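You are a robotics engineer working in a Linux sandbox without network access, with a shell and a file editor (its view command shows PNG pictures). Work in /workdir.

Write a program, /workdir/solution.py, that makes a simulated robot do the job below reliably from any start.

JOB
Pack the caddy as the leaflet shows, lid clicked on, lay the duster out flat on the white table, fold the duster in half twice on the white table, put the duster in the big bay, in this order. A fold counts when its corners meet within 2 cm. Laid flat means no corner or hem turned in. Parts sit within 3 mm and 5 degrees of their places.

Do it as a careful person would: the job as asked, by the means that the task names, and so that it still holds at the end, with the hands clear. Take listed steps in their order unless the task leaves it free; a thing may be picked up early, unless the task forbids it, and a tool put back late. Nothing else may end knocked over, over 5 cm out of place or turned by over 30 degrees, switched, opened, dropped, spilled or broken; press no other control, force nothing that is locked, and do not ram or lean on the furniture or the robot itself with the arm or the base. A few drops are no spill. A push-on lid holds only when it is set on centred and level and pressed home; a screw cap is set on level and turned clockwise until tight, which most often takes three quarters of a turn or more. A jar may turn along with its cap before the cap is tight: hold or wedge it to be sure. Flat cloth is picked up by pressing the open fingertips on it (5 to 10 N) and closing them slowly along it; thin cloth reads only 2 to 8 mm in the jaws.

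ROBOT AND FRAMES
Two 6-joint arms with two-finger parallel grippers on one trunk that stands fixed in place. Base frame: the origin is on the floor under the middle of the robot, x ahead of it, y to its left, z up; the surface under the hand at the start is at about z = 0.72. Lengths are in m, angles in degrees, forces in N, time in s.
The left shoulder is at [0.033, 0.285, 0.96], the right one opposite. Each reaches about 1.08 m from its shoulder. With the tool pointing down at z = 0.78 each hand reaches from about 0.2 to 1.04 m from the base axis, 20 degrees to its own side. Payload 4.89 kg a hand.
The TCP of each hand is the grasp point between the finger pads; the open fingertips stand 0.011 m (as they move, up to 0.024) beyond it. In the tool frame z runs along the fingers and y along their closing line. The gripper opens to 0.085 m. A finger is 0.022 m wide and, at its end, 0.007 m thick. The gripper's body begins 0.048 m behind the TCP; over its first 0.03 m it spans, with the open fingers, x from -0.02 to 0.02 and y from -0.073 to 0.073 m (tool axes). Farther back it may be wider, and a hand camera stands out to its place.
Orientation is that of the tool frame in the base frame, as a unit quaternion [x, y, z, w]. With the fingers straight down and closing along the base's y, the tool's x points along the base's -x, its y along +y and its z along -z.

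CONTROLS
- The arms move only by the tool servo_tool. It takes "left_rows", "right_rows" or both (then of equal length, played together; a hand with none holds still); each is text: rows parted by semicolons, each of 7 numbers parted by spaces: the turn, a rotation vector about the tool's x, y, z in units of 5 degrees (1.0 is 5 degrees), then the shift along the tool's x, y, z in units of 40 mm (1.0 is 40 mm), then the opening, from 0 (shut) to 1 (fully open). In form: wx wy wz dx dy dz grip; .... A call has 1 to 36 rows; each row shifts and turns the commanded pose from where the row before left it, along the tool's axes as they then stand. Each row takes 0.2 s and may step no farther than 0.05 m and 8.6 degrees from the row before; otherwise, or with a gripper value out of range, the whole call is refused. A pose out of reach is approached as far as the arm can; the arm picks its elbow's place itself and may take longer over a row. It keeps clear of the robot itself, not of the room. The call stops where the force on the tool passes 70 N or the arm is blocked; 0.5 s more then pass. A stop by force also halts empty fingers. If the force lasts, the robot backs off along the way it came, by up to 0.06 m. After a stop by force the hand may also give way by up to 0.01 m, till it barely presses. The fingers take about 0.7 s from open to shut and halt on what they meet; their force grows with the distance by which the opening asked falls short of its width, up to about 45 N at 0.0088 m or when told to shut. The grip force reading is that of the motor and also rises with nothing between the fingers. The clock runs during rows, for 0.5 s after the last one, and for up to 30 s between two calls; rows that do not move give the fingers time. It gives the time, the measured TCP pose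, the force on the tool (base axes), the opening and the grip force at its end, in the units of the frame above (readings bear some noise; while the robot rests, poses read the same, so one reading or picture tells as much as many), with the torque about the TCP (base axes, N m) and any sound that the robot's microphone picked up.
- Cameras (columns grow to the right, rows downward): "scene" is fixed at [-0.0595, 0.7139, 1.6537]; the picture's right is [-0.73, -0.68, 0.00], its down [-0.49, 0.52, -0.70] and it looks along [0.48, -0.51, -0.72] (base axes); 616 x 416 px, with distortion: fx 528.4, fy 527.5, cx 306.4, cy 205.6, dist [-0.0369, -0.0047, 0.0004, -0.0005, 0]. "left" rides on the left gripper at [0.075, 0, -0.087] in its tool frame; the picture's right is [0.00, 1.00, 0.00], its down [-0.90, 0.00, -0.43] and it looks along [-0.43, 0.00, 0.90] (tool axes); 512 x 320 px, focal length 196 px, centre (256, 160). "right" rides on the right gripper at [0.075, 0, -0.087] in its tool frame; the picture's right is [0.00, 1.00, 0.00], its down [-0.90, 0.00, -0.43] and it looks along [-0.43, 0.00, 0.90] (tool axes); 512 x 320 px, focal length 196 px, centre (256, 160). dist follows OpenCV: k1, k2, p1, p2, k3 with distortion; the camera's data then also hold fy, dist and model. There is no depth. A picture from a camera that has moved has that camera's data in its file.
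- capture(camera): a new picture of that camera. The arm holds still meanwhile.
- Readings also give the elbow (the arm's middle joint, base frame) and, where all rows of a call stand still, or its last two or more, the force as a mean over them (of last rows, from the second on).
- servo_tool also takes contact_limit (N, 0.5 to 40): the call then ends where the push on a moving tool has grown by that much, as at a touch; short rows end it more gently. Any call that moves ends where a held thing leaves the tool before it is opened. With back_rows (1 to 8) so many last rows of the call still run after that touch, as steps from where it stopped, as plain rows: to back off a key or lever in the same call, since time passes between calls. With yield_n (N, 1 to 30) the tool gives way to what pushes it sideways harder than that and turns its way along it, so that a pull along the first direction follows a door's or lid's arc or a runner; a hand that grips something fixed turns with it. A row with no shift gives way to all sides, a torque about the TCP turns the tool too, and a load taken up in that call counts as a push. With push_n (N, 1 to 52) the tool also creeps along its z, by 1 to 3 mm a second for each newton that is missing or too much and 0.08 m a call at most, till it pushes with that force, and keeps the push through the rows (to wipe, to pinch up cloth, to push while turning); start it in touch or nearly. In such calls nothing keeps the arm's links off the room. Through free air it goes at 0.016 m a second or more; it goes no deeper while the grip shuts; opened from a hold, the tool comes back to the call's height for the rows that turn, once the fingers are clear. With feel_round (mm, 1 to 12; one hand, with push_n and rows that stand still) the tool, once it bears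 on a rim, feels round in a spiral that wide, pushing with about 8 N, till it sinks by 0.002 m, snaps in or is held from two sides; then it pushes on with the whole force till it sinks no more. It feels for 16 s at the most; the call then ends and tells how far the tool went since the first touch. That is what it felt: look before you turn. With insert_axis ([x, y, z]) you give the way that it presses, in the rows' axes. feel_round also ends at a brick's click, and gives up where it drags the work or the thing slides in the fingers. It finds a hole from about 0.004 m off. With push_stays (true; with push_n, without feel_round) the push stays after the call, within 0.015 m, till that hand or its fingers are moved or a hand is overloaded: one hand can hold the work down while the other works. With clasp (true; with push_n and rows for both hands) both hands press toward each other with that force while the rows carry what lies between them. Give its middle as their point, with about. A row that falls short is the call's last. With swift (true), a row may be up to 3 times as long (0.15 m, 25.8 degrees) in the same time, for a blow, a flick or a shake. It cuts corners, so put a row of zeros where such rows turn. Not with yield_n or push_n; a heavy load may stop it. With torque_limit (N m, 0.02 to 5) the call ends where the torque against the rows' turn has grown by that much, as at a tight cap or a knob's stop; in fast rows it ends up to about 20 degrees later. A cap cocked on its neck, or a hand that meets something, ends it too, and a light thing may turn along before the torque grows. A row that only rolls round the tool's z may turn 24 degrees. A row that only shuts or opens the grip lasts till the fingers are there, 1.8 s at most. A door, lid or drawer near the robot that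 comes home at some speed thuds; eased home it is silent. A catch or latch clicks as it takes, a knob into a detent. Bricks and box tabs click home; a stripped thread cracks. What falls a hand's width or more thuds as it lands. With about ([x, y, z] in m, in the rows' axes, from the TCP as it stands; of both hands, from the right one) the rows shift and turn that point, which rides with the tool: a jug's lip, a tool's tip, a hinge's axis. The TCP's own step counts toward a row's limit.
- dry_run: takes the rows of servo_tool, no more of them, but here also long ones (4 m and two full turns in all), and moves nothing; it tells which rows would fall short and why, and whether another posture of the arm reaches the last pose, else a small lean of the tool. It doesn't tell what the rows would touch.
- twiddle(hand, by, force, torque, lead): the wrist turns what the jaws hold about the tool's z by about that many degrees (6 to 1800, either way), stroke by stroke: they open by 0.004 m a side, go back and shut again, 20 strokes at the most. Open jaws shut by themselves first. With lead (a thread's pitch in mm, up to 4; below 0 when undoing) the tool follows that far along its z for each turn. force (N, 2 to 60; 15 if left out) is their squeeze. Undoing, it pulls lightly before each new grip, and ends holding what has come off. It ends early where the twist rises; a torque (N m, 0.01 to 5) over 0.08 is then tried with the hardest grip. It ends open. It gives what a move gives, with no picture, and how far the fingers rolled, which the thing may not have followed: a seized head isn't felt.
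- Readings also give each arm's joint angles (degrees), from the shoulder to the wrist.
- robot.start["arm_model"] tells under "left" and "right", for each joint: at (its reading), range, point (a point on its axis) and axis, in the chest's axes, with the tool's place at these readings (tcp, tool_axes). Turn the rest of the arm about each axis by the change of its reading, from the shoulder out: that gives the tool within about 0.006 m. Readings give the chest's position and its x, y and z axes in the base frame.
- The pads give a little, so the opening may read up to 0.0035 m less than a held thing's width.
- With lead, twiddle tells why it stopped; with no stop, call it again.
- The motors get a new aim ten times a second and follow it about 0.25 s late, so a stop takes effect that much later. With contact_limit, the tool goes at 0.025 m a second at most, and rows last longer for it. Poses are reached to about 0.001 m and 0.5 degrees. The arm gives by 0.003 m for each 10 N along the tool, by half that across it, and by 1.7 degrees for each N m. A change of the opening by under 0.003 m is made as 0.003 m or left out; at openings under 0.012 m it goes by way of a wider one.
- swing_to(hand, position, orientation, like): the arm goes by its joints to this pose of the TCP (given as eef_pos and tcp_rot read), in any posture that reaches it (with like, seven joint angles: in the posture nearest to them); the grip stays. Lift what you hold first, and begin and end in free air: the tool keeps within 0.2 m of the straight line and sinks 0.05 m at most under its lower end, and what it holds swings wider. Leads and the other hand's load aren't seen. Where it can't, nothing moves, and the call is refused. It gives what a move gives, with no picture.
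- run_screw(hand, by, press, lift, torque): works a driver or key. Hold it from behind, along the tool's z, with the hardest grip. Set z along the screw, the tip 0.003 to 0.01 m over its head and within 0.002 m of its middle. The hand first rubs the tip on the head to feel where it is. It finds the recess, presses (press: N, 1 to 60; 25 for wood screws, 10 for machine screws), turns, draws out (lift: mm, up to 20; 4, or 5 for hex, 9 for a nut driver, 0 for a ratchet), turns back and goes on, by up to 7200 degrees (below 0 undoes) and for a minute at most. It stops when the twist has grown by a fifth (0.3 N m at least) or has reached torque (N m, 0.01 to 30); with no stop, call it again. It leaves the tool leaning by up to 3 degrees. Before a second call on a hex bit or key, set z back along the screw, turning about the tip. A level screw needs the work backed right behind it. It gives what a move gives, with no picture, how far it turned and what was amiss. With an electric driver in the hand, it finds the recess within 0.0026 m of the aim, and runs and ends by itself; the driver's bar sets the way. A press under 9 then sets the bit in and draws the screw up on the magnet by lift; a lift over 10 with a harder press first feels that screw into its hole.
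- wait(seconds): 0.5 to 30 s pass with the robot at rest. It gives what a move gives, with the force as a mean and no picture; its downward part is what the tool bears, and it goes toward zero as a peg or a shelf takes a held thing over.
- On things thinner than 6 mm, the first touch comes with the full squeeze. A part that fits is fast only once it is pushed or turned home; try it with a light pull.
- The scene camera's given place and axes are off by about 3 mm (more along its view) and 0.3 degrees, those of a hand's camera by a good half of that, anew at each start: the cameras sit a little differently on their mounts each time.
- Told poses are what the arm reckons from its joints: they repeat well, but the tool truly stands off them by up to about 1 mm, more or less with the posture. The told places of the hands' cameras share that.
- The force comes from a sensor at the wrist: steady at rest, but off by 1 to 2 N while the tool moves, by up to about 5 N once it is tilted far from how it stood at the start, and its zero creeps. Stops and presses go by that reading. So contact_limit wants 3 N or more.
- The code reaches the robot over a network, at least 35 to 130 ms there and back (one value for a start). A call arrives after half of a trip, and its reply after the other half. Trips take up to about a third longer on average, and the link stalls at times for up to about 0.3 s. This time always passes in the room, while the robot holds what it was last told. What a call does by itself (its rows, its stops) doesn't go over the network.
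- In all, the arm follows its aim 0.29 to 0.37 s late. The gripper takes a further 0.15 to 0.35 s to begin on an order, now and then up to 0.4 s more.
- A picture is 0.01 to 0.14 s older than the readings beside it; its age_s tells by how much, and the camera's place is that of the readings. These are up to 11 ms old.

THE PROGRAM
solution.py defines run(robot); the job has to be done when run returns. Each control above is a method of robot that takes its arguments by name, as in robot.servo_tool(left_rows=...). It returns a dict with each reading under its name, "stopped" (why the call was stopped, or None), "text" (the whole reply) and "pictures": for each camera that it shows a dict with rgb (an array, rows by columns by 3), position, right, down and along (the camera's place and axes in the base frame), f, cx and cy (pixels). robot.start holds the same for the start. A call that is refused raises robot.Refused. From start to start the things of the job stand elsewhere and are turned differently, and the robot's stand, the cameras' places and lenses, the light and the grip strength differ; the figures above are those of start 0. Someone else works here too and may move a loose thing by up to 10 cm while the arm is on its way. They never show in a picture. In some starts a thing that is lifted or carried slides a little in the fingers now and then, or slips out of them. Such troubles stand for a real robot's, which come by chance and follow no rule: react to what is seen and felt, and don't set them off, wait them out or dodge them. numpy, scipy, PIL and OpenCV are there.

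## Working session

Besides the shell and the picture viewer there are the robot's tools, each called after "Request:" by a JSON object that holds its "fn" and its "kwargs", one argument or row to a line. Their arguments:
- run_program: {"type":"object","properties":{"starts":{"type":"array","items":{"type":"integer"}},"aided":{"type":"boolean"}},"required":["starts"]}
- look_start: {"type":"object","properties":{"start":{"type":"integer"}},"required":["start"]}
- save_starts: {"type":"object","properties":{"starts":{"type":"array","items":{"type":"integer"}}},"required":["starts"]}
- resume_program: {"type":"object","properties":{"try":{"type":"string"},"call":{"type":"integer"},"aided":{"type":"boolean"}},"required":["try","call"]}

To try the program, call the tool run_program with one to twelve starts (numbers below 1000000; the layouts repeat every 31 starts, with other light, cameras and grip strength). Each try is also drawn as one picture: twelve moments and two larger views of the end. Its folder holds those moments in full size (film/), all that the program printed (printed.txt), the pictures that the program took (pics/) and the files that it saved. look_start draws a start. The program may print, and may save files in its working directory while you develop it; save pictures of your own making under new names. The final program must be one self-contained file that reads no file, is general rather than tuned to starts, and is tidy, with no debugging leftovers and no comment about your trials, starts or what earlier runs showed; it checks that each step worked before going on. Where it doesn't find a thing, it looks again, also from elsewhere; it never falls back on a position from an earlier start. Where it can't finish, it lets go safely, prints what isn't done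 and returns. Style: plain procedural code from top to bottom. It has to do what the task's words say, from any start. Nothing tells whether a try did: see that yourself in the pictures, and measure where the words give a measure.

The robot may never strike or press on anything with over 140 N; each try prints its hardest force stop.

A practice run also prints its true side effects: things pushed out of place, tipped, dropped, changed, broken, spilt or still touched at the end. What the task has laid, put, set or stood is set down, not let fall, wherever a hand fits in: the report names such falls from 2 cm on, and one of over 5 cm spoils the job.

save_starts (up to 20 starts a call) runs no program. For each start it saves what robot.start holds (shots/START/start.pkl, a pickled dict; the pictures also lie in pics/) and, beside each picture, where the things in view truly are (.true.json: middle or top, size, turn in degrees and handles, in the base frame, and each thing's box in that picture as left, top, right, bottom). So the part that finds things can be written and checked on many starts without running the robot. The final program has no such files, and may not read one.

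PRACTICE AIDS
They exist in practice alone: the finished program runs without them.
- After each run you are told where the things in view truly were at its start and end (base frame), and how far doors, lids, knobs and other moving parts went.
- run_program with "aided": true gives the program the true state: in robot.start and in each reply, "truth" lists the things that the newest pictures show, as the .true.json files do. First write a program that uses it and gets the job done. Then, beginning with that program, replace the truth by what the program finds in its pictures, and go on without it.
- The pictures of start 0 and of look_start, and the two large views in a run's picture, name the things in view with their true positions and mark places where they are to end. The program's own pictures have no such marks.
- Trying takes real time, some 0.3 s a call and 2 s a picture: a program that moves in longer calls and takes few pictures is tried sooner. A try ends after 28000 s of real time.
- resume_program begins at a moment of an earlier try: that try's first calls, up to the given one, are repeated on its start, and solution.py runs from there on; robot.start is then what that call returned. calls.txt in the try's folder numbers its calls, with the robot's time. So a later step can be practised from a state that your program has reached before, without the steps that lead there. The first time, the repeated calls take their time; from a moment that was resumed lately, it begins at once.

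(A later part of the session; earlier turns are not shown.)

```bash
cd /workdir; wc -l src/*.py; cat src/f_duster.py
```

```text
   264 src/a_motion.py
   118 src/b_pictures.py
   380 src/c_things.py
   529 src/d_packing.py
   103 src/e_duster_look.py
   652 src/f_duster.py
   375 src/g_folds.py
    43 src/h_run.py
  2464 total


# ---------------------------------------------------------------- pinching cloth
# A grip tells where the inner finger pins the cloth ("at"), which way the outer one stands ("out"), how far
# from it ("gap") and how much lower ("step"). The outer finger then ploughs the edge up against the inner one.

BITE, HEM_BITE, TOP_BITE = 0.045, 0.034, 0.028
INSET = 0.022
CORNER_INSET = 0.012
LAYER, PLEAT_STEP = 0.0009, 0.00015
PINCH_PUSH, STROKE_PUSH = 12, 8
SHARE, PLEAT_SHARE, PLEAT_LATER = 0.35, 0.55, 0.7
PLEAT_TURNS = [(1.0, 0.8, 0.55, 0.32, 0.2), (1.0, 0.68, 0.43, 0.2)]


def edge_grip(edge, out, layers, overhang=0.012, bite=BITE):
    """A grip on an edge. With an overhang below zero both fingers stand on the cloth and take its top layer only."""
    gap = min(0.08, bite + max(overhang, 0.006))
    return {"at": edge + out * (overhang - gap), "out": out, "gap": gap, "step": LAYER * layers * (overhang > 0)}


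def pleat_grip(middle, out, gap):
    """A grip with both fingers on the cloth, wide enough to raise a pleat of all its layers with the ridge at a place."""
    return {"at": middle - out * gap / 2, "out": out, "gap": gap, "step": PLEAT_STEP, "pleat": True}


def jaws_over(p, grip, gap):
    """A hand turned as at p and open by gap over a grip."""
    tilt = np.clip(math.degrees(grip["step"] / (gap + 0.007)), -6, 8)
    return tips_pose(grip["at"] + grip["out"] * gap / 2, grip.get("floor", TABLE_Z) + 0.008, p[3], p[4:] - grip["out"] * tilt, gap)


def sweep(hand, p, grip, first, last, stride, tilt=0.0):
    """The rows that change the opening while the inner finger stands still. The jaws lag the arm by a row."""
    gaps = np.linspace(first, last, round(abs(last - first) / stride) + 1)
    off = where(hand) - jaws_over(p, grip, first) - np.append(np.zeros(4), grip["out"] * tilt)
    return [(jaws_over(p, grip, lagging) + off, gap) for lagging, gap in zip(gaps, [*gaps[1:], last])]


def outer_share(hand, grip):
    """How much of a hand's push on the cloth its outer finger bears."""
    push, torque = np.array([force(hand), now[hand + "_torque"]]) - now["unloaded", hand]
    torque -= np.cross(tips(hand) - where(hand)[:3], push)
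    share = 0.5 - torque[:2] @ leftward(grip["out"]) / max(push[2], 4.0) / (width(hand) + 0.007)
    log("SHARE", hand, width(hand), grip["step"], share, push)  # dev
    return share


def press_evenly(robot, hand, p, grip):
    """Set the open fingertips down and tilt the hand till both bear. Gives the grip with the step that was felt."""
    gap, start = grip["gap"], jaws_over(p, grip, grip["gap"])
    go(robot, {hand: [raised(start, 0.03), start]}, opening=gap, speed=0.15, rest=1)
    now["unloaded", hand] = np.array([force(hand), now[hand + "_torque"]])
    path = [(start, gap)] * 6
    for _ in range(7):
        play(robot, {hand: path}, push_n=grip.get("push", PINCH_PUSH), push_stays=True)
        lacking = (PLEAT_SHARE if "pleat" in grip else SHARE) - outer_share(hand, grip)
        if abs(lacking) < 0.13:
            break
        tilted = dict(grip, step=grip["step"] + float(np.clip(lacking * 0.0016, -0.001, 0.001)))
        path = [(where(hand) + jaws_over(p, tilted, gap) - jaws_over(p, grip, gap), gap)] * 3
        grip = grip if "pleat" in grip else tilted
    return grip


def in_turns(robot, poses, grips, marks):
    """Take the jaws of the hands that press on the cloth through these shares of their gaps, by turns, so that it is not skewed.

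    In a pleat the moving finger must bear the more, or it slides over the cloth and the ridge comes to lie off its place."""
    for turn_ in range(max(map(len, marks)) - 1):
        for (hand, grip), shares in zip(grips.items(), marks):
            if turn_ + 1 < len(shares):
                first, last = np.minimum(FULL_OPEN, grip["gap"] * np.array(shares[turn_:turn_ + 2]))
                tilt = np.clip((PLEAT_LATER - outer_share(hand, grip)) * first * 20, -0.3, 0.5) if turn_ else 0.0
                play(robot, {hand: sweep(hand, poses[hand], grip, first, last, 0.004, tilt)}, push_n=grip.get("push", PINCH_PUSH), push_stays=True)


def pinch(robot, poses, grips):
    """Shut the jaws of the hands that press on the cloth; on a pleat the last of the way with the push taken off."""
    in_turns(robot, poses, grips, PLEAT_TURNS if len(grips) == 2 else [(1.0, 0.0)])
    move(robot, {hand: tips_pose(tips(hand), max(TABLE_Z + 0.008, tips(hand)[2] + 0.003), p[3], p[4:], 0.0)
                 for hand, p in poses.items() if hand in grips}, rest=1)
    set_jaws(robot, grips, 0.0)
    for hand, grip in grips.items(): log("PINCH", hand, grip["gap"], grip["step"], poses[hand][4:], width(hand)); snap(robot, hand)  # dev
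    if min(width(hand) for hand in grips) < 0.0008:
        raise Trouble("the pinch did not take")


def undo_pleat(robot, lay):
    """Press a pleat that both hands have just raised on the table again, and open the jaws along the cloth."""
    for hand in lay["grips"]:
        play(robot, {hand: [(where(hand), 0.0)] * 6}, push_n=PINCH_PUSH, push_stays=True)
    in_turns(robot, lay["poses"], lay["grips"], [(0.0, 0.25, 0.6, 0.85, 1.04), (0.0, 0.42, 0.75, 1.04)])
    go(robot, {hand: leaned_to_reach(hand, raised(where(hand), 0.06)) for hand in HANDS}, 0.03)


def stroke_flat(robot, hand, p, stroke):
    """Set one fingertip down to pin the cloth, and open the jaws so that the other strokes it outward."""
    start = raised(jaws_over(p, stroke, 0.013), 0.001)
    go(robot, {hand: [leaned_to_reach(hand, at_height(start, where(hand)[2])), raised(start, 0.025), start]}, opening=0.013, speed=0.15, rest=1)
    play(robot, {hand: [(start, 0.013)] * 5}, push_n=STROKE_PUSH, push_stays=True)
    play(robot, {hand: sweep(hand, p, stroke, 0.013, stroke["gap"], 0.005)}, push_n=STROKE_PUSH)
    go(robot, {hand: leaned_to_reach(hand, raised(where(hand), 0.05))}, 0.03)
    snap(robot, hand)  # dev


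def stroke_over(place, out, gap=0.084):
    """A stroke whose moving finger sets out just behind a place."""
    return {"at": place - out * 0.034, "out": out, "gap": gap, "step": -0.0015}


def uncurl(robot, hand, p, grip):
    """Raise a low pleat behind a tip that curls up, and draw it out again: that bends the crease back."""
    grip = press_evenly(robot, hand, p, grip)
    in_turns(robot, {hand: p}, {hand: grip}, [(1.0, 0.5, 1.15)])
    go(robot, {hand: leaned_to_reach(hand, raised(where(hand), 0.05))}, 0.03)
    snap(robot, hand)  # dev


def with_either_hand(robot, work, grip):
    """Do work at a grip with the hand that can best do it, the other out of its way. Tells whether one could."""
    options = []
    for hand in HANDS:
        for yaw in wrap(heading(grip["out"]) - 90, 180) + np.array([-180, 0, 180]):
            p = level_pose(hand, grip["at"], TABLE_Z + 0.008, yaw, 0.0, (0.0, 0.0), grip["out"] * 0.05)
            if p is not None and hands_clear({hand: jaws_over(p, grip, grip["gap"])}, grip["gap"]):
                options.append((abs(yaw) / 180 + length(p[4:]) / 20 + length(p[:3] - where(hand)[:3]), hand, p))
    for _, hand, p in sorted(options, key=lambda option: option[0]):
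        stations = approach({hand: p})
        if arms_can(robot, stations + [{hand: p}]):
            go(robot, routes_of(stations), 0.02)
            work(robot, hand, p, grip)
            return True
    return False


# ---------------------------------------------------------------- laying cloth
# A lay takes one grip a hand and carries the cloth along a route till the grips' middle is at a goal.
# Each station of the route gives the share of the way and of the spin, a distance back from there and a height.
# The cloth trails under the outer fingers, so that the pinched edge falls forward when it is let go.

def hanging_route(hang, run):
    top = hang + 0.025
    return [(0.0, 0.0, 0.8 * top), (0.34, 0.34 * run, top), (0.67, 0.67 * run, top), (1.0, run, top), (1.0, 0.65 * run, 0.75 * top)]


def combing_route(hang, goal, low):
    """Down beside the table's near edge and up over it, which combs out whatever is turned under."""
    run = goal[0] - now["edge"] + 0.045
    return hanging_route(hang, run)[:4] + [(1.0, run, low), (1.0, run - 0.09, low), (1.0, 0.05, min(low, 0.035))]


def stroke_way(lay, hand):
    out = spun(lay["grips"][hand]["out"], lay["spin"])
    return out * math.copysign(1.0, out @ lay["way"])


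def lay_poses(lay, share=1.0, back=0.0, height=0.008):
    """The hands' poses at a station; near the floor their fingertips are level, and a pose out of reach is None."""
    middle, poses = lay["middle"] + (lay["goal"] - lay["middle"]) * share - lay["way"] * back, {}
    for hand, offset in lay["offsets"].items():
        offset = spun(offset, lay["spin"] * share)
        spot, lean = (middle + offset, lay["floor"] + height, lay["poses"][hand][3] + lay["spin"] * share), -unit(offset) * lay["apart"]
        if height < 0.02:
            poses[hand] = level_pose(hand, *spot, 0.0, lean, stroke_way(lay, hand) * 0.025)
        else:
            p = tips_pose(*spot, leaned_to_reach(hand, tips_pose(*spot, lean, 0.0))[4:], 0.0)
            poses[hand] = p if reachable(hand, p) else None
    return poses


def stations_of(lay):
    """The poses at all the stations of a lay, or None if any is out of reach."""
    stations = [lay_poses(lay, *station) for station in lay["route"] + [(1.0, 0.014, 0.016), (1.0, 0.0, 0.008)]]
    return stations if all(p is not None for station in stations for p in station.values()) else None


def span_of(lay):
    return 2 * max(map(length, lay["offsets"].values()))


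def with_span(lay, span):
    return dict(lay, offsets={hand: unit(offset) * span / 2 for hand, offset in lay["offsets"].items()})


def slackened(lay, by):
    """The lay with the hands a little nearer to each other, if they can reach that."""
    slack = with_span(lay, max(0.0, span_of(lay) - by))
    return slack if stations_of(slack) else lay


def on_clear_table(places):
    return grid_sample(*now["clear"], places).min() > 0.5


def hands_clear(poses, gap, beside=()):
    """Whether hands at these poses are clear of the things on the table and of each other."""
    balls = [gripper_balls(p, gap) for p in poses.values()]
    if len(balls) == 2:
        (left, left_radii), (right, right_radii) = balls
        if (np.linalg.norm(left[:, None] - right, axis=2) - left_radii[:, None] - right_radii).min() < 0.012:
            return False
    return all(clearance(*hand, beside) > 0.006 for hand in balls)


def plan_lay(grips, spin, way, goal, route, **details):
    """Plan a lay that turns the cloth by spin and ends going along way. Gives None where the arms cannot do it."""
    middle = np.mean([grip["at"] for grip in grips.values()], axis=0)
    offsets = {hand: grip["at"] - middle for hand, grip in grips.items()}
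    lay = {"grips": grips, "middle": middle, "offsets": offsets, "spin": wrap(spin), "way": way, "goal": goal, "route": route,
           "floor": TABLE_Z, "into": (), "apart": 0.0, "stroke": 0.084, "poses": {}, "cost": 0.0, **details}
    if len(grips) == 2:
        line = wrap(heading(offsets["left"]) - 90)
        if abs(line) > 110 or abs(line + lay["spin"]) > 110:
            return None
        lay["apart"], lay["cost"] = float(np.interp(span_of(lay), [0.07, 0.14, 0.22], [17, 8, 0])), abs(line) / 90
    for hand, grip in grips.items():
        options = []
        for yaw in wrap(heading(grip["out"]) - 90, 180) + np.array([-180, 0, 180]):
            start = level_pose(hand, grip["at"], TABLE_Z + 0.008, yaw, 0.0, -unit(offsets[hand]) * lay["apart"], grip["out"] * grip["gap"] * 0.6)
            end = None if start is None else lay_poses(dict(lay, poses={hand: start}, offsets={hand: offsets[hand]}))[hand]
            if end is not None and toward(yaw) @ offsets[hand] <= max(0.0, span_of(lay) - 0.1):
                options.append((max(abs(yaw), abs(end[3])) / 180 + (length(start[4:]) + length(end[4:])) / 25, start))
        if not options or not ("floor" in grip or on_clear_table([grip["at"], grip["at"] + grip["out"] * (grip["gap"] + 0.006)])):
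            return None
        cost, lay["poses"][hand] = min(options, key=lambda option: option[0])
        lay["cost"] += cost
    stations = stations_of(lay)
    opened = {hand: jaws_over(p, grips[hand], grips[hand]["gap"]) for hand, p in lay["poses"].items()}
    if stations and hands_clear(opened, BITE + 0.02, lay["into"]) and all(hands_clear(station, 0.03, lay["into"]) for station in stations):
        return lay
    return None


def routes_of(stations):
    return {hand: [station[hand] for station in stations] for hand in stations[0]}


def approach(poses):
    """The stations that bring the hands over these poses; an idle hand goes to rest."""
    return [{hand: leaned_to_reach(hand, at_height(where(hand), max(0.92, where(hand)[2]))) for hand in HANDS},
            {hand: leaned_to_reach(hand, at_height(poses[hand], 0.92)) if hand in poses else rest_pose(hand) for hand in HANDS},
            {hand: raised(poses[hand], 0.05) if hand in poses else rest_pose(hand) for hand in HANDS}]


def arms_can(robot, stations):
    """Ask the robot whether its arms get through these stations."""
    rows = {}
    for hand in HANDS:
        route = [station.get(hand, rest_pose(hand)) for station in stations]
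        route = [where(hand)] + [p for a, b in zip(route, route[1:]) for p in (a, (a + b) / 2)] + route[-1:]
        rows[hand + "_rows"] = ";".join(row_text(a, b, 0.04) for a, b in zip(route, route[1:]))
    try:
        return "fall short" not in robot.dry_run(**rows)["text"]
    except robot.Refused:
        return False


def take_hold(robot, lays):
    """Pinch the cloth for the cheapest of these lays that the arms can do, and give that lay."""
    lays = sorted((lay for lay in lays if lay), key=lambda lay: lay["cost"])
    lay = next((lay for lay in lays[:14] if arms_can(robot, approach(lay["poses"]) + [lay["poses"]] + stations_of(lay))), None)
    if lay is None:
        raise Trouble("the duster is out of reach")
    log_lay(lay)  # dev
    now["opening"].update({hand: grip["gap"] for hand, grip in lay["grips"].items()})
    go(robot, routes_of(approach(lay["poses"])), 0.02)
    together = all("pleat" in grip for grip in lay["grips"].values())
    try:
        for hands in [list(lay["grips"])] if together else [[hand] for hand in lay["grips"]]:
            pinch(robot, lay["poses"], {hand: press_evenly(robot, hand, lay["poses"][hand], lay["grips"][hand]) for hand in hands})
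    except Trouble:
        set_jaws(robot, HANDS, 0.06, 2)
        raise
    return lay


def carry_through(robot, stations, speed=0.15, within=0.04):
    go(robot, routes_of(stations), within, speed=speed, rest=2)
    if min(width(hand) for hand in stations[0]) < 0.0005:
        raise Trouble("the duster slipped")
< truncated lines 292-403 >
...])[1]
    forward, inward = (walk - corner["point"]) @ along, (walk - corner["point"]) @ leftward(along) * way
    worth = np.where(np.hypot(forward, inward) < DUSTER_SIDE + 0.012, forward - np.abs(inward), -1.0)
    worth += 0.5 * np.minimum.accumulate(np.minimum(0.0, inward + 0.01 + 0.08 * forward))
    best = int(np.argmax(worth))
    return walk[best], float(worth[best])


def opening_lays(outline, top_only):
    """Two-handed lays by a corner and a point as far as can be along one of its hems.

    The more open the duster lies, the more a hem of full length is worth: a short one has a turned-in end."""
    lays, corners, opened = [], outline_corners(outline), signed_area(outline) / DUSTER_SIDE ** 2
    for corner in corners:
        for side in (1, -1):
            end, worth = hem_ends(outline, corner, side)
            along, whole = unit(end - corner["point"]), worth > 0.28
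            out = -side * leftward(along)
            if not whole and any(other["angle"] < 110 and length(other["point"] - end) < 0.03 for other in corners):
                end = end - along * 0.03
            again = sum(any(length(point - held) < 0.085 for held in now["held"]) for point in (end, corner["point"]))
            cost = corner_doubt(corner) + (DUSTER_SIDE - worth) / (0.018 if opened > 0.8 else 0.05) + (0.0, 0.5, 2.5)[again] - 4 * out @ now["open"]
            if length(end - corner["point"]) < 0.17 or cost > 11:
                continue
            inset = CORNER_INSET if whole else INSET
            grips = [outline_grip(outline, point, out, top_only, HEM_BITE if whole else BITE) for point in (corner["point"] + along * inset, end - along * inset)]
            for left, right in (grips, grips[::-1]):
                ahead = -leftward(unit(left["at"] - right["at"]))
                way = np.array([-math.copysign(1.0, ahead @ out), 0.0])
                goal = now["spot"] + way * (DUSTER_SIDE / 2 - BITE)
                routes = [(combing_route(0.3, goal, 0.11), -3 * opened)] if way[0] > 0 else []
                for route, dearer in routes + [(hanging_route(0.3, 0.44 - shorter), shorter / 0.1) for shorter in (0.0, 0.04, 0.08, 0.12, 0.16)]:
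                    lay = plan_lay({"left": left, "right": right}, -heading(ahead), way, goal, route, whole=whole)
                    if lay:
                        lays.append(dict(lay, cost=lay["cost"] / 3 + cost + dearer))
                        lays[-1]["note"] = (corner_doubt(corner), worth, top_only, dearer)  # dev
                        if dearer >= 0:
                            break
    return lays


def dragging_lays(outline, top_only):
    """One-handed lays that draw the duster out by a corner, so that the corner opposite trails free."""
    lays, way = [], np.array([0.0, -1.0])
    for corner in outline_corners(outline):
        grip = outline_grip(outline, corner["point"], corner["out"], top_only)
        for twist in (0, 45, -45, 135, -135, 180):
            lay = plan_lay({"right": grip}, heading(way) - heading(-corner["out"]) + twist, way, now["spot"] + way * 0.22, hanging_route(0.42, 0.44))
            if lay:
                jutting = length(corner["point"] - outline.mean(0))
                lays.append(dict(lay, cost=lay["cost"] / 2 + corner_doubt(corner) - jutting / 0.05 + abs(twist) / 90 - 8 * corner["out"] @ now["open"]))
                lays[-1]["note"] = (corner_doubt(corner), twist, top_only)  # dev
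    return lays


def drawn_taut(robot, lay):
    """Part the hands till the hem between them is straight. Gives the lay with the span that leaves it just slack."""
    widest = DUSTER_SIDE - 2 * CORNER_INSET - 0.002 if lay["whole"] else 0.36
    apart = lay_poses(with_span(lay, widest), *lay["route"][3])
    if widest - span_of(lay) < 0.004 or any(p is None for p in apart.values()):
        return lay
    taut = move(robot, apart, speed=0.014, contact_limit=3)
    span = length((tips("left") - tips("right"))[:2]) - 0.008 * bool(taut)
    log("SPAN", span_of(lay), span, taut)  # dev
    wider = dict(with_span(lay, span), goal=lay["goal"] - [0.0, max(0.0, span - 0.3) / 2])
    return wider if stations_of(wider) else lay


def hang_and_lay(robot, lay):
    lay = slackened(lay, 0.003)
    carry_through(robot, stations_of(lay)[:4], 0.18)
    now["duster"] = now["spot"]
    if len(lay["grips"]) == 2:
        lay = drawn_taut(robot, lay)
    carry_through(robot, stations_of(lay)[3:4])
    carry_through(robot, stations_of(lay)[4:], 0.13, 0.008)
    now["held"], now["last way"] = [tips(hand)[:2] for hand in lay["grips"]], lay["way"]
    let_go(robot, lay)


def is_flat(sheet, leeway=1.0):
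    return (np.abs(sheet["sides"] - DUSTER_SIDE).max() < 0.012 * leeway and sheet["corner gaps"].max() < 0.01 * leeway
            and sheet["hem gaps"].max() < 0.007 * leeway and 1 - sheet["area"] / DUSTER_SIDE ** 2 < 0.05 * leeway)


def turned_in(sheet):
    """The places where the outline falls short of the whole square: each with the way out and by how much."""
    corners, outline, places = sheet["corners"], sheet["outline"], []
    for i, (a, b) in enumerate(zip(corners, np.roll(corners, -1, axis=0))):
        out, short = -leftward(unit(b - a)), DUSTER_SIDE - sheet["sides"][[i - 1, i - 3]]
        for share in (0.08, 0.28, 0.5, 0.72, 0.92):
            point = a + share * (b - a)
            near = outline[np.abs((outline - point) @ leftward(out)) < 0.01]
            gap = -((near - point) @ out).max(initial=-0.1)
            places.append((point - out * gap, out, gap + short @ [1 - share, share]))
        if sheet["corner gaps"][i] > 0.009:
            places.append((a - unit(a - sheet["middle"]) * sheet["corner gaps"][i], unit(a - sheet["middle"]), sheet["corner gaps"][i]))
    return [place for place in places if 0.008 < place[2] < 0.07]


def smooth_out(robot, sheet):
    """Stroke outward where a hem or corner seems turned in, till the sheet is flat or that helps no more. Gives the sheet."""
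    tried, idle = [], 0
    while not is_flat(sheet, 1.6) and idle < 2 and len(tried) < 6:
        options = []
        for edge, out, depth in turned_in(sheet):
            if all(length(edge - other) > 0.06 or out @ way < 0.9 for other, way in tried):
                held = any((edge - place) @ out < 0.08 and out @ now["last way"] > 0.5 for place in now["held"])
                options.append((depth * (1 + held), edge, out, depth))
        if not options:
            break
        _, edge, out, depth = max(options, key=lambda option: option[0])
        tried.append((edge, out))
        log("IRON", edge, out, depth)  # dev
        before = sheet["area"]
        if with_either_hand(robot, stroke_flat, stroke_over(edge - out * (min(depth, 0.05) - 0.004), out)):
            sheet = fit_sheet(look_at_duster(robot))
            log_sheet(sheet)  # dev
        idle = 0 if sheet["area"] > before + 0.0004 else idle + 1
    return sheet


def lay_out_flat(robot):
    """Lay the duster again and again till it is flat; the longer it gets no better, the more freely the grips are chosen."""
    best, stalled, dragged, nearly, mishaps, now["held"] = 0.0, 0, False, 0, 0, []
    while now["clock"] < PATIENCE and mishaps < 6:
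        try:
            sheet = fit_sheet(look_at_duster(robot))
            log_sheet(sheet)  # dev
            if sheet["area"] > 0.84 * DUSTER_SIDE ** 2:
                sheet = smooth_out(robot, sheet)
            if is_flat(sheet, 1.9):
                sheet, nearly = settle_tips(robot), nearly + 1
                if is_flat(sheet, max(1.0, nearly / 3)):
                    return square_up(robot, sheet)
            stalled = 0 if sheet["area"] > best + 0.004 else stalled + 1
            best = max(best - 0.002, sheet["area"])
            heaped = sheet["area"] < 0.075
            top_only = heaped and (stalled % 2 == 1 or now["open"].any())
            dearer = 20 if not heaped else -8 if stalled % 5 in (2, 3) else 20 if dragged else 8 - min(stalled, 2)
            lays = opening_lays(sheet["outline"], top_only)
            lays += [dict(lay, cost=lay["cost"] + dearer) for lay in dragging_lays(sheet["outline"], top_only)]
            lay = take_hold(robot, [dict(lay, cost=lay["cost"] + now["chance"].uniform(0, min(stalled, 4 if heaped else 1.5))) for lay in lays])
            dragged, now["open"] = len(lay["grips"]) == 1, np.zeros(2)
            hang_and_lay(robot, lay)
            mishaps = 0
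        except Trouble as trouble:
            log("TROUBLE", trouble)  # dev
            mishaps += 1
            drop_everything(robot)
    raise Trouble("the duster would not lie flat")


# ---------------------------------------------------------------- folding

FOLD_GAPS = [(0.049, 0.05), (0.07, 0.066)]


def measure_sheet(robot, folds=0):
    """The sheet as seen from two opposite sides. That cancels the error in how the camera sits, and tells how high its tips stand."""
    (first, first_eye), (second, second_eye) = [(fit_sheet(look_at_duster(robot, yaw, 17.0, (0.49, 0.39, 0.27)[folds])), now["view"]["position"])
                                                for yaw in (-90.0, 90.0)]
    order = min((np.roll(np.arange(4), k) for k in range(4)), key=lambda order: length(first["corners"][order] - second["corners"]))
    base = (second_eye - first_eye)[:2] / (first_eye[2] - TABLE_Z)
    heights = (first["tips"][order] - second["tips"]) @ base / (base @ base)
    sheet = dict(second, heights=heights - heights.min(), middle=(first["middle"] + second["middle"]) / 2)
    sheet.update({key: (first[key][order] + second[key]) / 2 for key in ("corners", "sides", "tips", "corner gaps", "hem gaps")})
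    log_measure(sheet, heights)  # dev
    return sheet


def settle_tips(robot):
    """Stroke out the tips that fall short, and uncurl those that stand up. Gives the sheet."""
    sheet = measure_sheet(robot)
    for stroking in (True, False, False):
        curled = np.flatnonzero(sheet["corner gaps"] > 0.0095 if stroking else sheet["heights"] > 0.009)
        for i in curled:
            out = unit(sheet["corners"][i] - sheet["middle"])
            tip = sheet["tips"][i] + out * 0.25 * sheet["heights"][i]
            now['uncurl'] = (int(stroking), K(), sheet['middle'])  # dev
            if stroking:
                with_either_hand(robot, stroke_flat, stroke_over(sheet["corners"][i] - out * 2 * sheet["corner gaps"][i], out))
            else:
                with_either_hand(robot, uncurl, pleat_grip(tip - out * 0.046, out, 0.05))
            log_uncurl(tip)  # dev
        if len(curled):
            sheet = measure_sheet(robot)
    return sheet


def square_up(robot, sheet):
    """Draw a skewed sheet out along its shorter diagonal, with a fingertip on either end. Gives the sheet."""
    for _ in range(2):
        diagonals = sheet["corners"][:2] - sheet["corners"][2:]
        shorter = int(np.argmin(np.linalg.norm(diagonals, axis=1)))
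        lacking, way = (length(diagonals[1 - shorter]) - length(diagonals[shorter])) / 2, unit(diagonals[shorter])
        if lacking < 0.0045:
            break
        ends, way = sheet["corners"][[shorter, shorter + 2]] + np.outer([-0.04, 0.04], way), way * (lacking * 1.2 + 0.002)
        if way[1] < 0:
            ends, way = ends[::-1], -way
        poses = {hand: level_pose(hand, end, TABLE_Z + 0.008, heading(end - now["shoulder"][hand][:2]), 0.0, (0.0, 0.0), -way) for hand, end in zip(HANDS, ends)}
        if any(p is None for p in poses.values()) or not arms_can(robot, approach(poses) + [poses]):
            break
        log("SQUARE", lacking * 2)  # dev
        go(robot, routes_of(approach(poses)), 0.02, opening=0.0)
        go(robot, poses, speed=0.1, rest=1)
        play(robot, {"left": [(poses["left"], 0.0)] * 5}, push_n=8, push_stays=True)
        play(robot, {"right": [(poses["right"], 0.0)] * 5}, push_n=8, push_stays=True)
        play(robot, {"right": [(shifted(where("right"), -way * share), 0.0) for share in np.linspace(0.15, 1.0, 6)]}, push_n=8)
        go(robot, {hand: leaned_to_reach(hand, raised(where(hand), 0.05)) for hand in HANDS}, 0.03)
        sheet = measure_sheet(robot)
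    return sheet


def folding_lays(sheet, layers, gap):
    """Lays that lift the sheet by both ends of its middle line, so that the halves hang together, and draw them down on the table."""
    corners, lays, hang = sheet["corners"], [], (DUSTER_SIDE - gap) / 2 + 0.008
    middles = (corners + np.roll(corners, -1, axis=0)) / 2
    for i in np.flatnonzero(sheet["sides"] > sheet["sides"].max() - 0.05):
        line, hem = unit(middles[i] - middles[i - 2]), unit(corners[i - 3] - corners[i] + corners[i - 2] - corners[i - 1])
        places = {"left": middles[i] - line * INSET, "right": middles[i - 2] + line * INSET}
        ahead = hem * math.copysign(1.0, -leftward(line) @ hem)
        grips = {hand: pleat_grip(places[hand], ahead, gap) for hand in sorted(HANDS, key=lambda hand: -places[hand] @ now["spine"])}
        curled = sheet["heights"][(corners - sheet["middle"]) @ ahead < 0].max() * (layers == 1)
        for shift in (0.08, 0.04, 0.0):
            for way, dearer in ((toward(0), 0.0), (toward(180), 5.0)):
                centre = now["spot"] - [shift, 0.0]
                if layers == 2:
                    line_of_bay = in_base(now["places"]["caddy"], BAY_MIDDLE)[0] - way[0] * (shift + 0.02)
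                    centre = now["spot"] + [np.clip(line_of_bay - now["spot"][0], -0.11, 0.11), 0.06]
                goal = centre + way * (DUSTER_SIDE / 4 - gap / 2)
                route = combing_route(hang, goal, 0.016) if way[0] > 0 else hanging_route(hang, 0.24)
                lay = plan_lay(grips, -heading(ahead), way, goal, route, centre=centre)
                if lay:
                    lays.append(dict(lay, cost=lay["cost"] + curled / 0.01 - shift / 0.08 + dearer))
                    lays[-1]["note"] = (shift, dearer, curled)  # dev
    return lays


def fold_in_half(robot, sheet, layers):
    """Fold the sheet and give it as it then lies. The jaws tell whether the pleat holds every layer, and none of them crumpled."""
    for gap in FOLD_GAPS[layers - 1]:
        lay = take_hold(robot, folding_lays(sheet, layers, gap))
        log_halves("pinch", lay, layers)  # dev
        by_spine, by_hems = (width(hand) for hand in lay["grips"])
        if (by_hems > 0.0035 * (layers - 1) and max(by_spine, by_hems) < 0.0033 * layers) or gap == FOLD_GAPS[layers - 1][-1]:
            break
        undo_pleat(robot, lay)
        log_halves("undone", lay, layers)  # dev
        sheet = measure_sheet(robot, layers - 1)
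    lay = slackened(lay, 0.002)
    carry_through(robot, stations_of(lay)[:4])
    log_halves("hang", lay, layers)  # dev
    carry_through(robot, stations_of(lay)[4:], 0.1, 0.008)
    log_halves("land", lay, layers)  # dev
    tip_over(robot, lay)
    log_halves("end", lay, layers)  # dev
    now["spine"], now["open"], now["duster"] = lay["way"], -lay["way"] * (layers == 1), lay["centre"]
    return measure_sheet(robot, layers)
```

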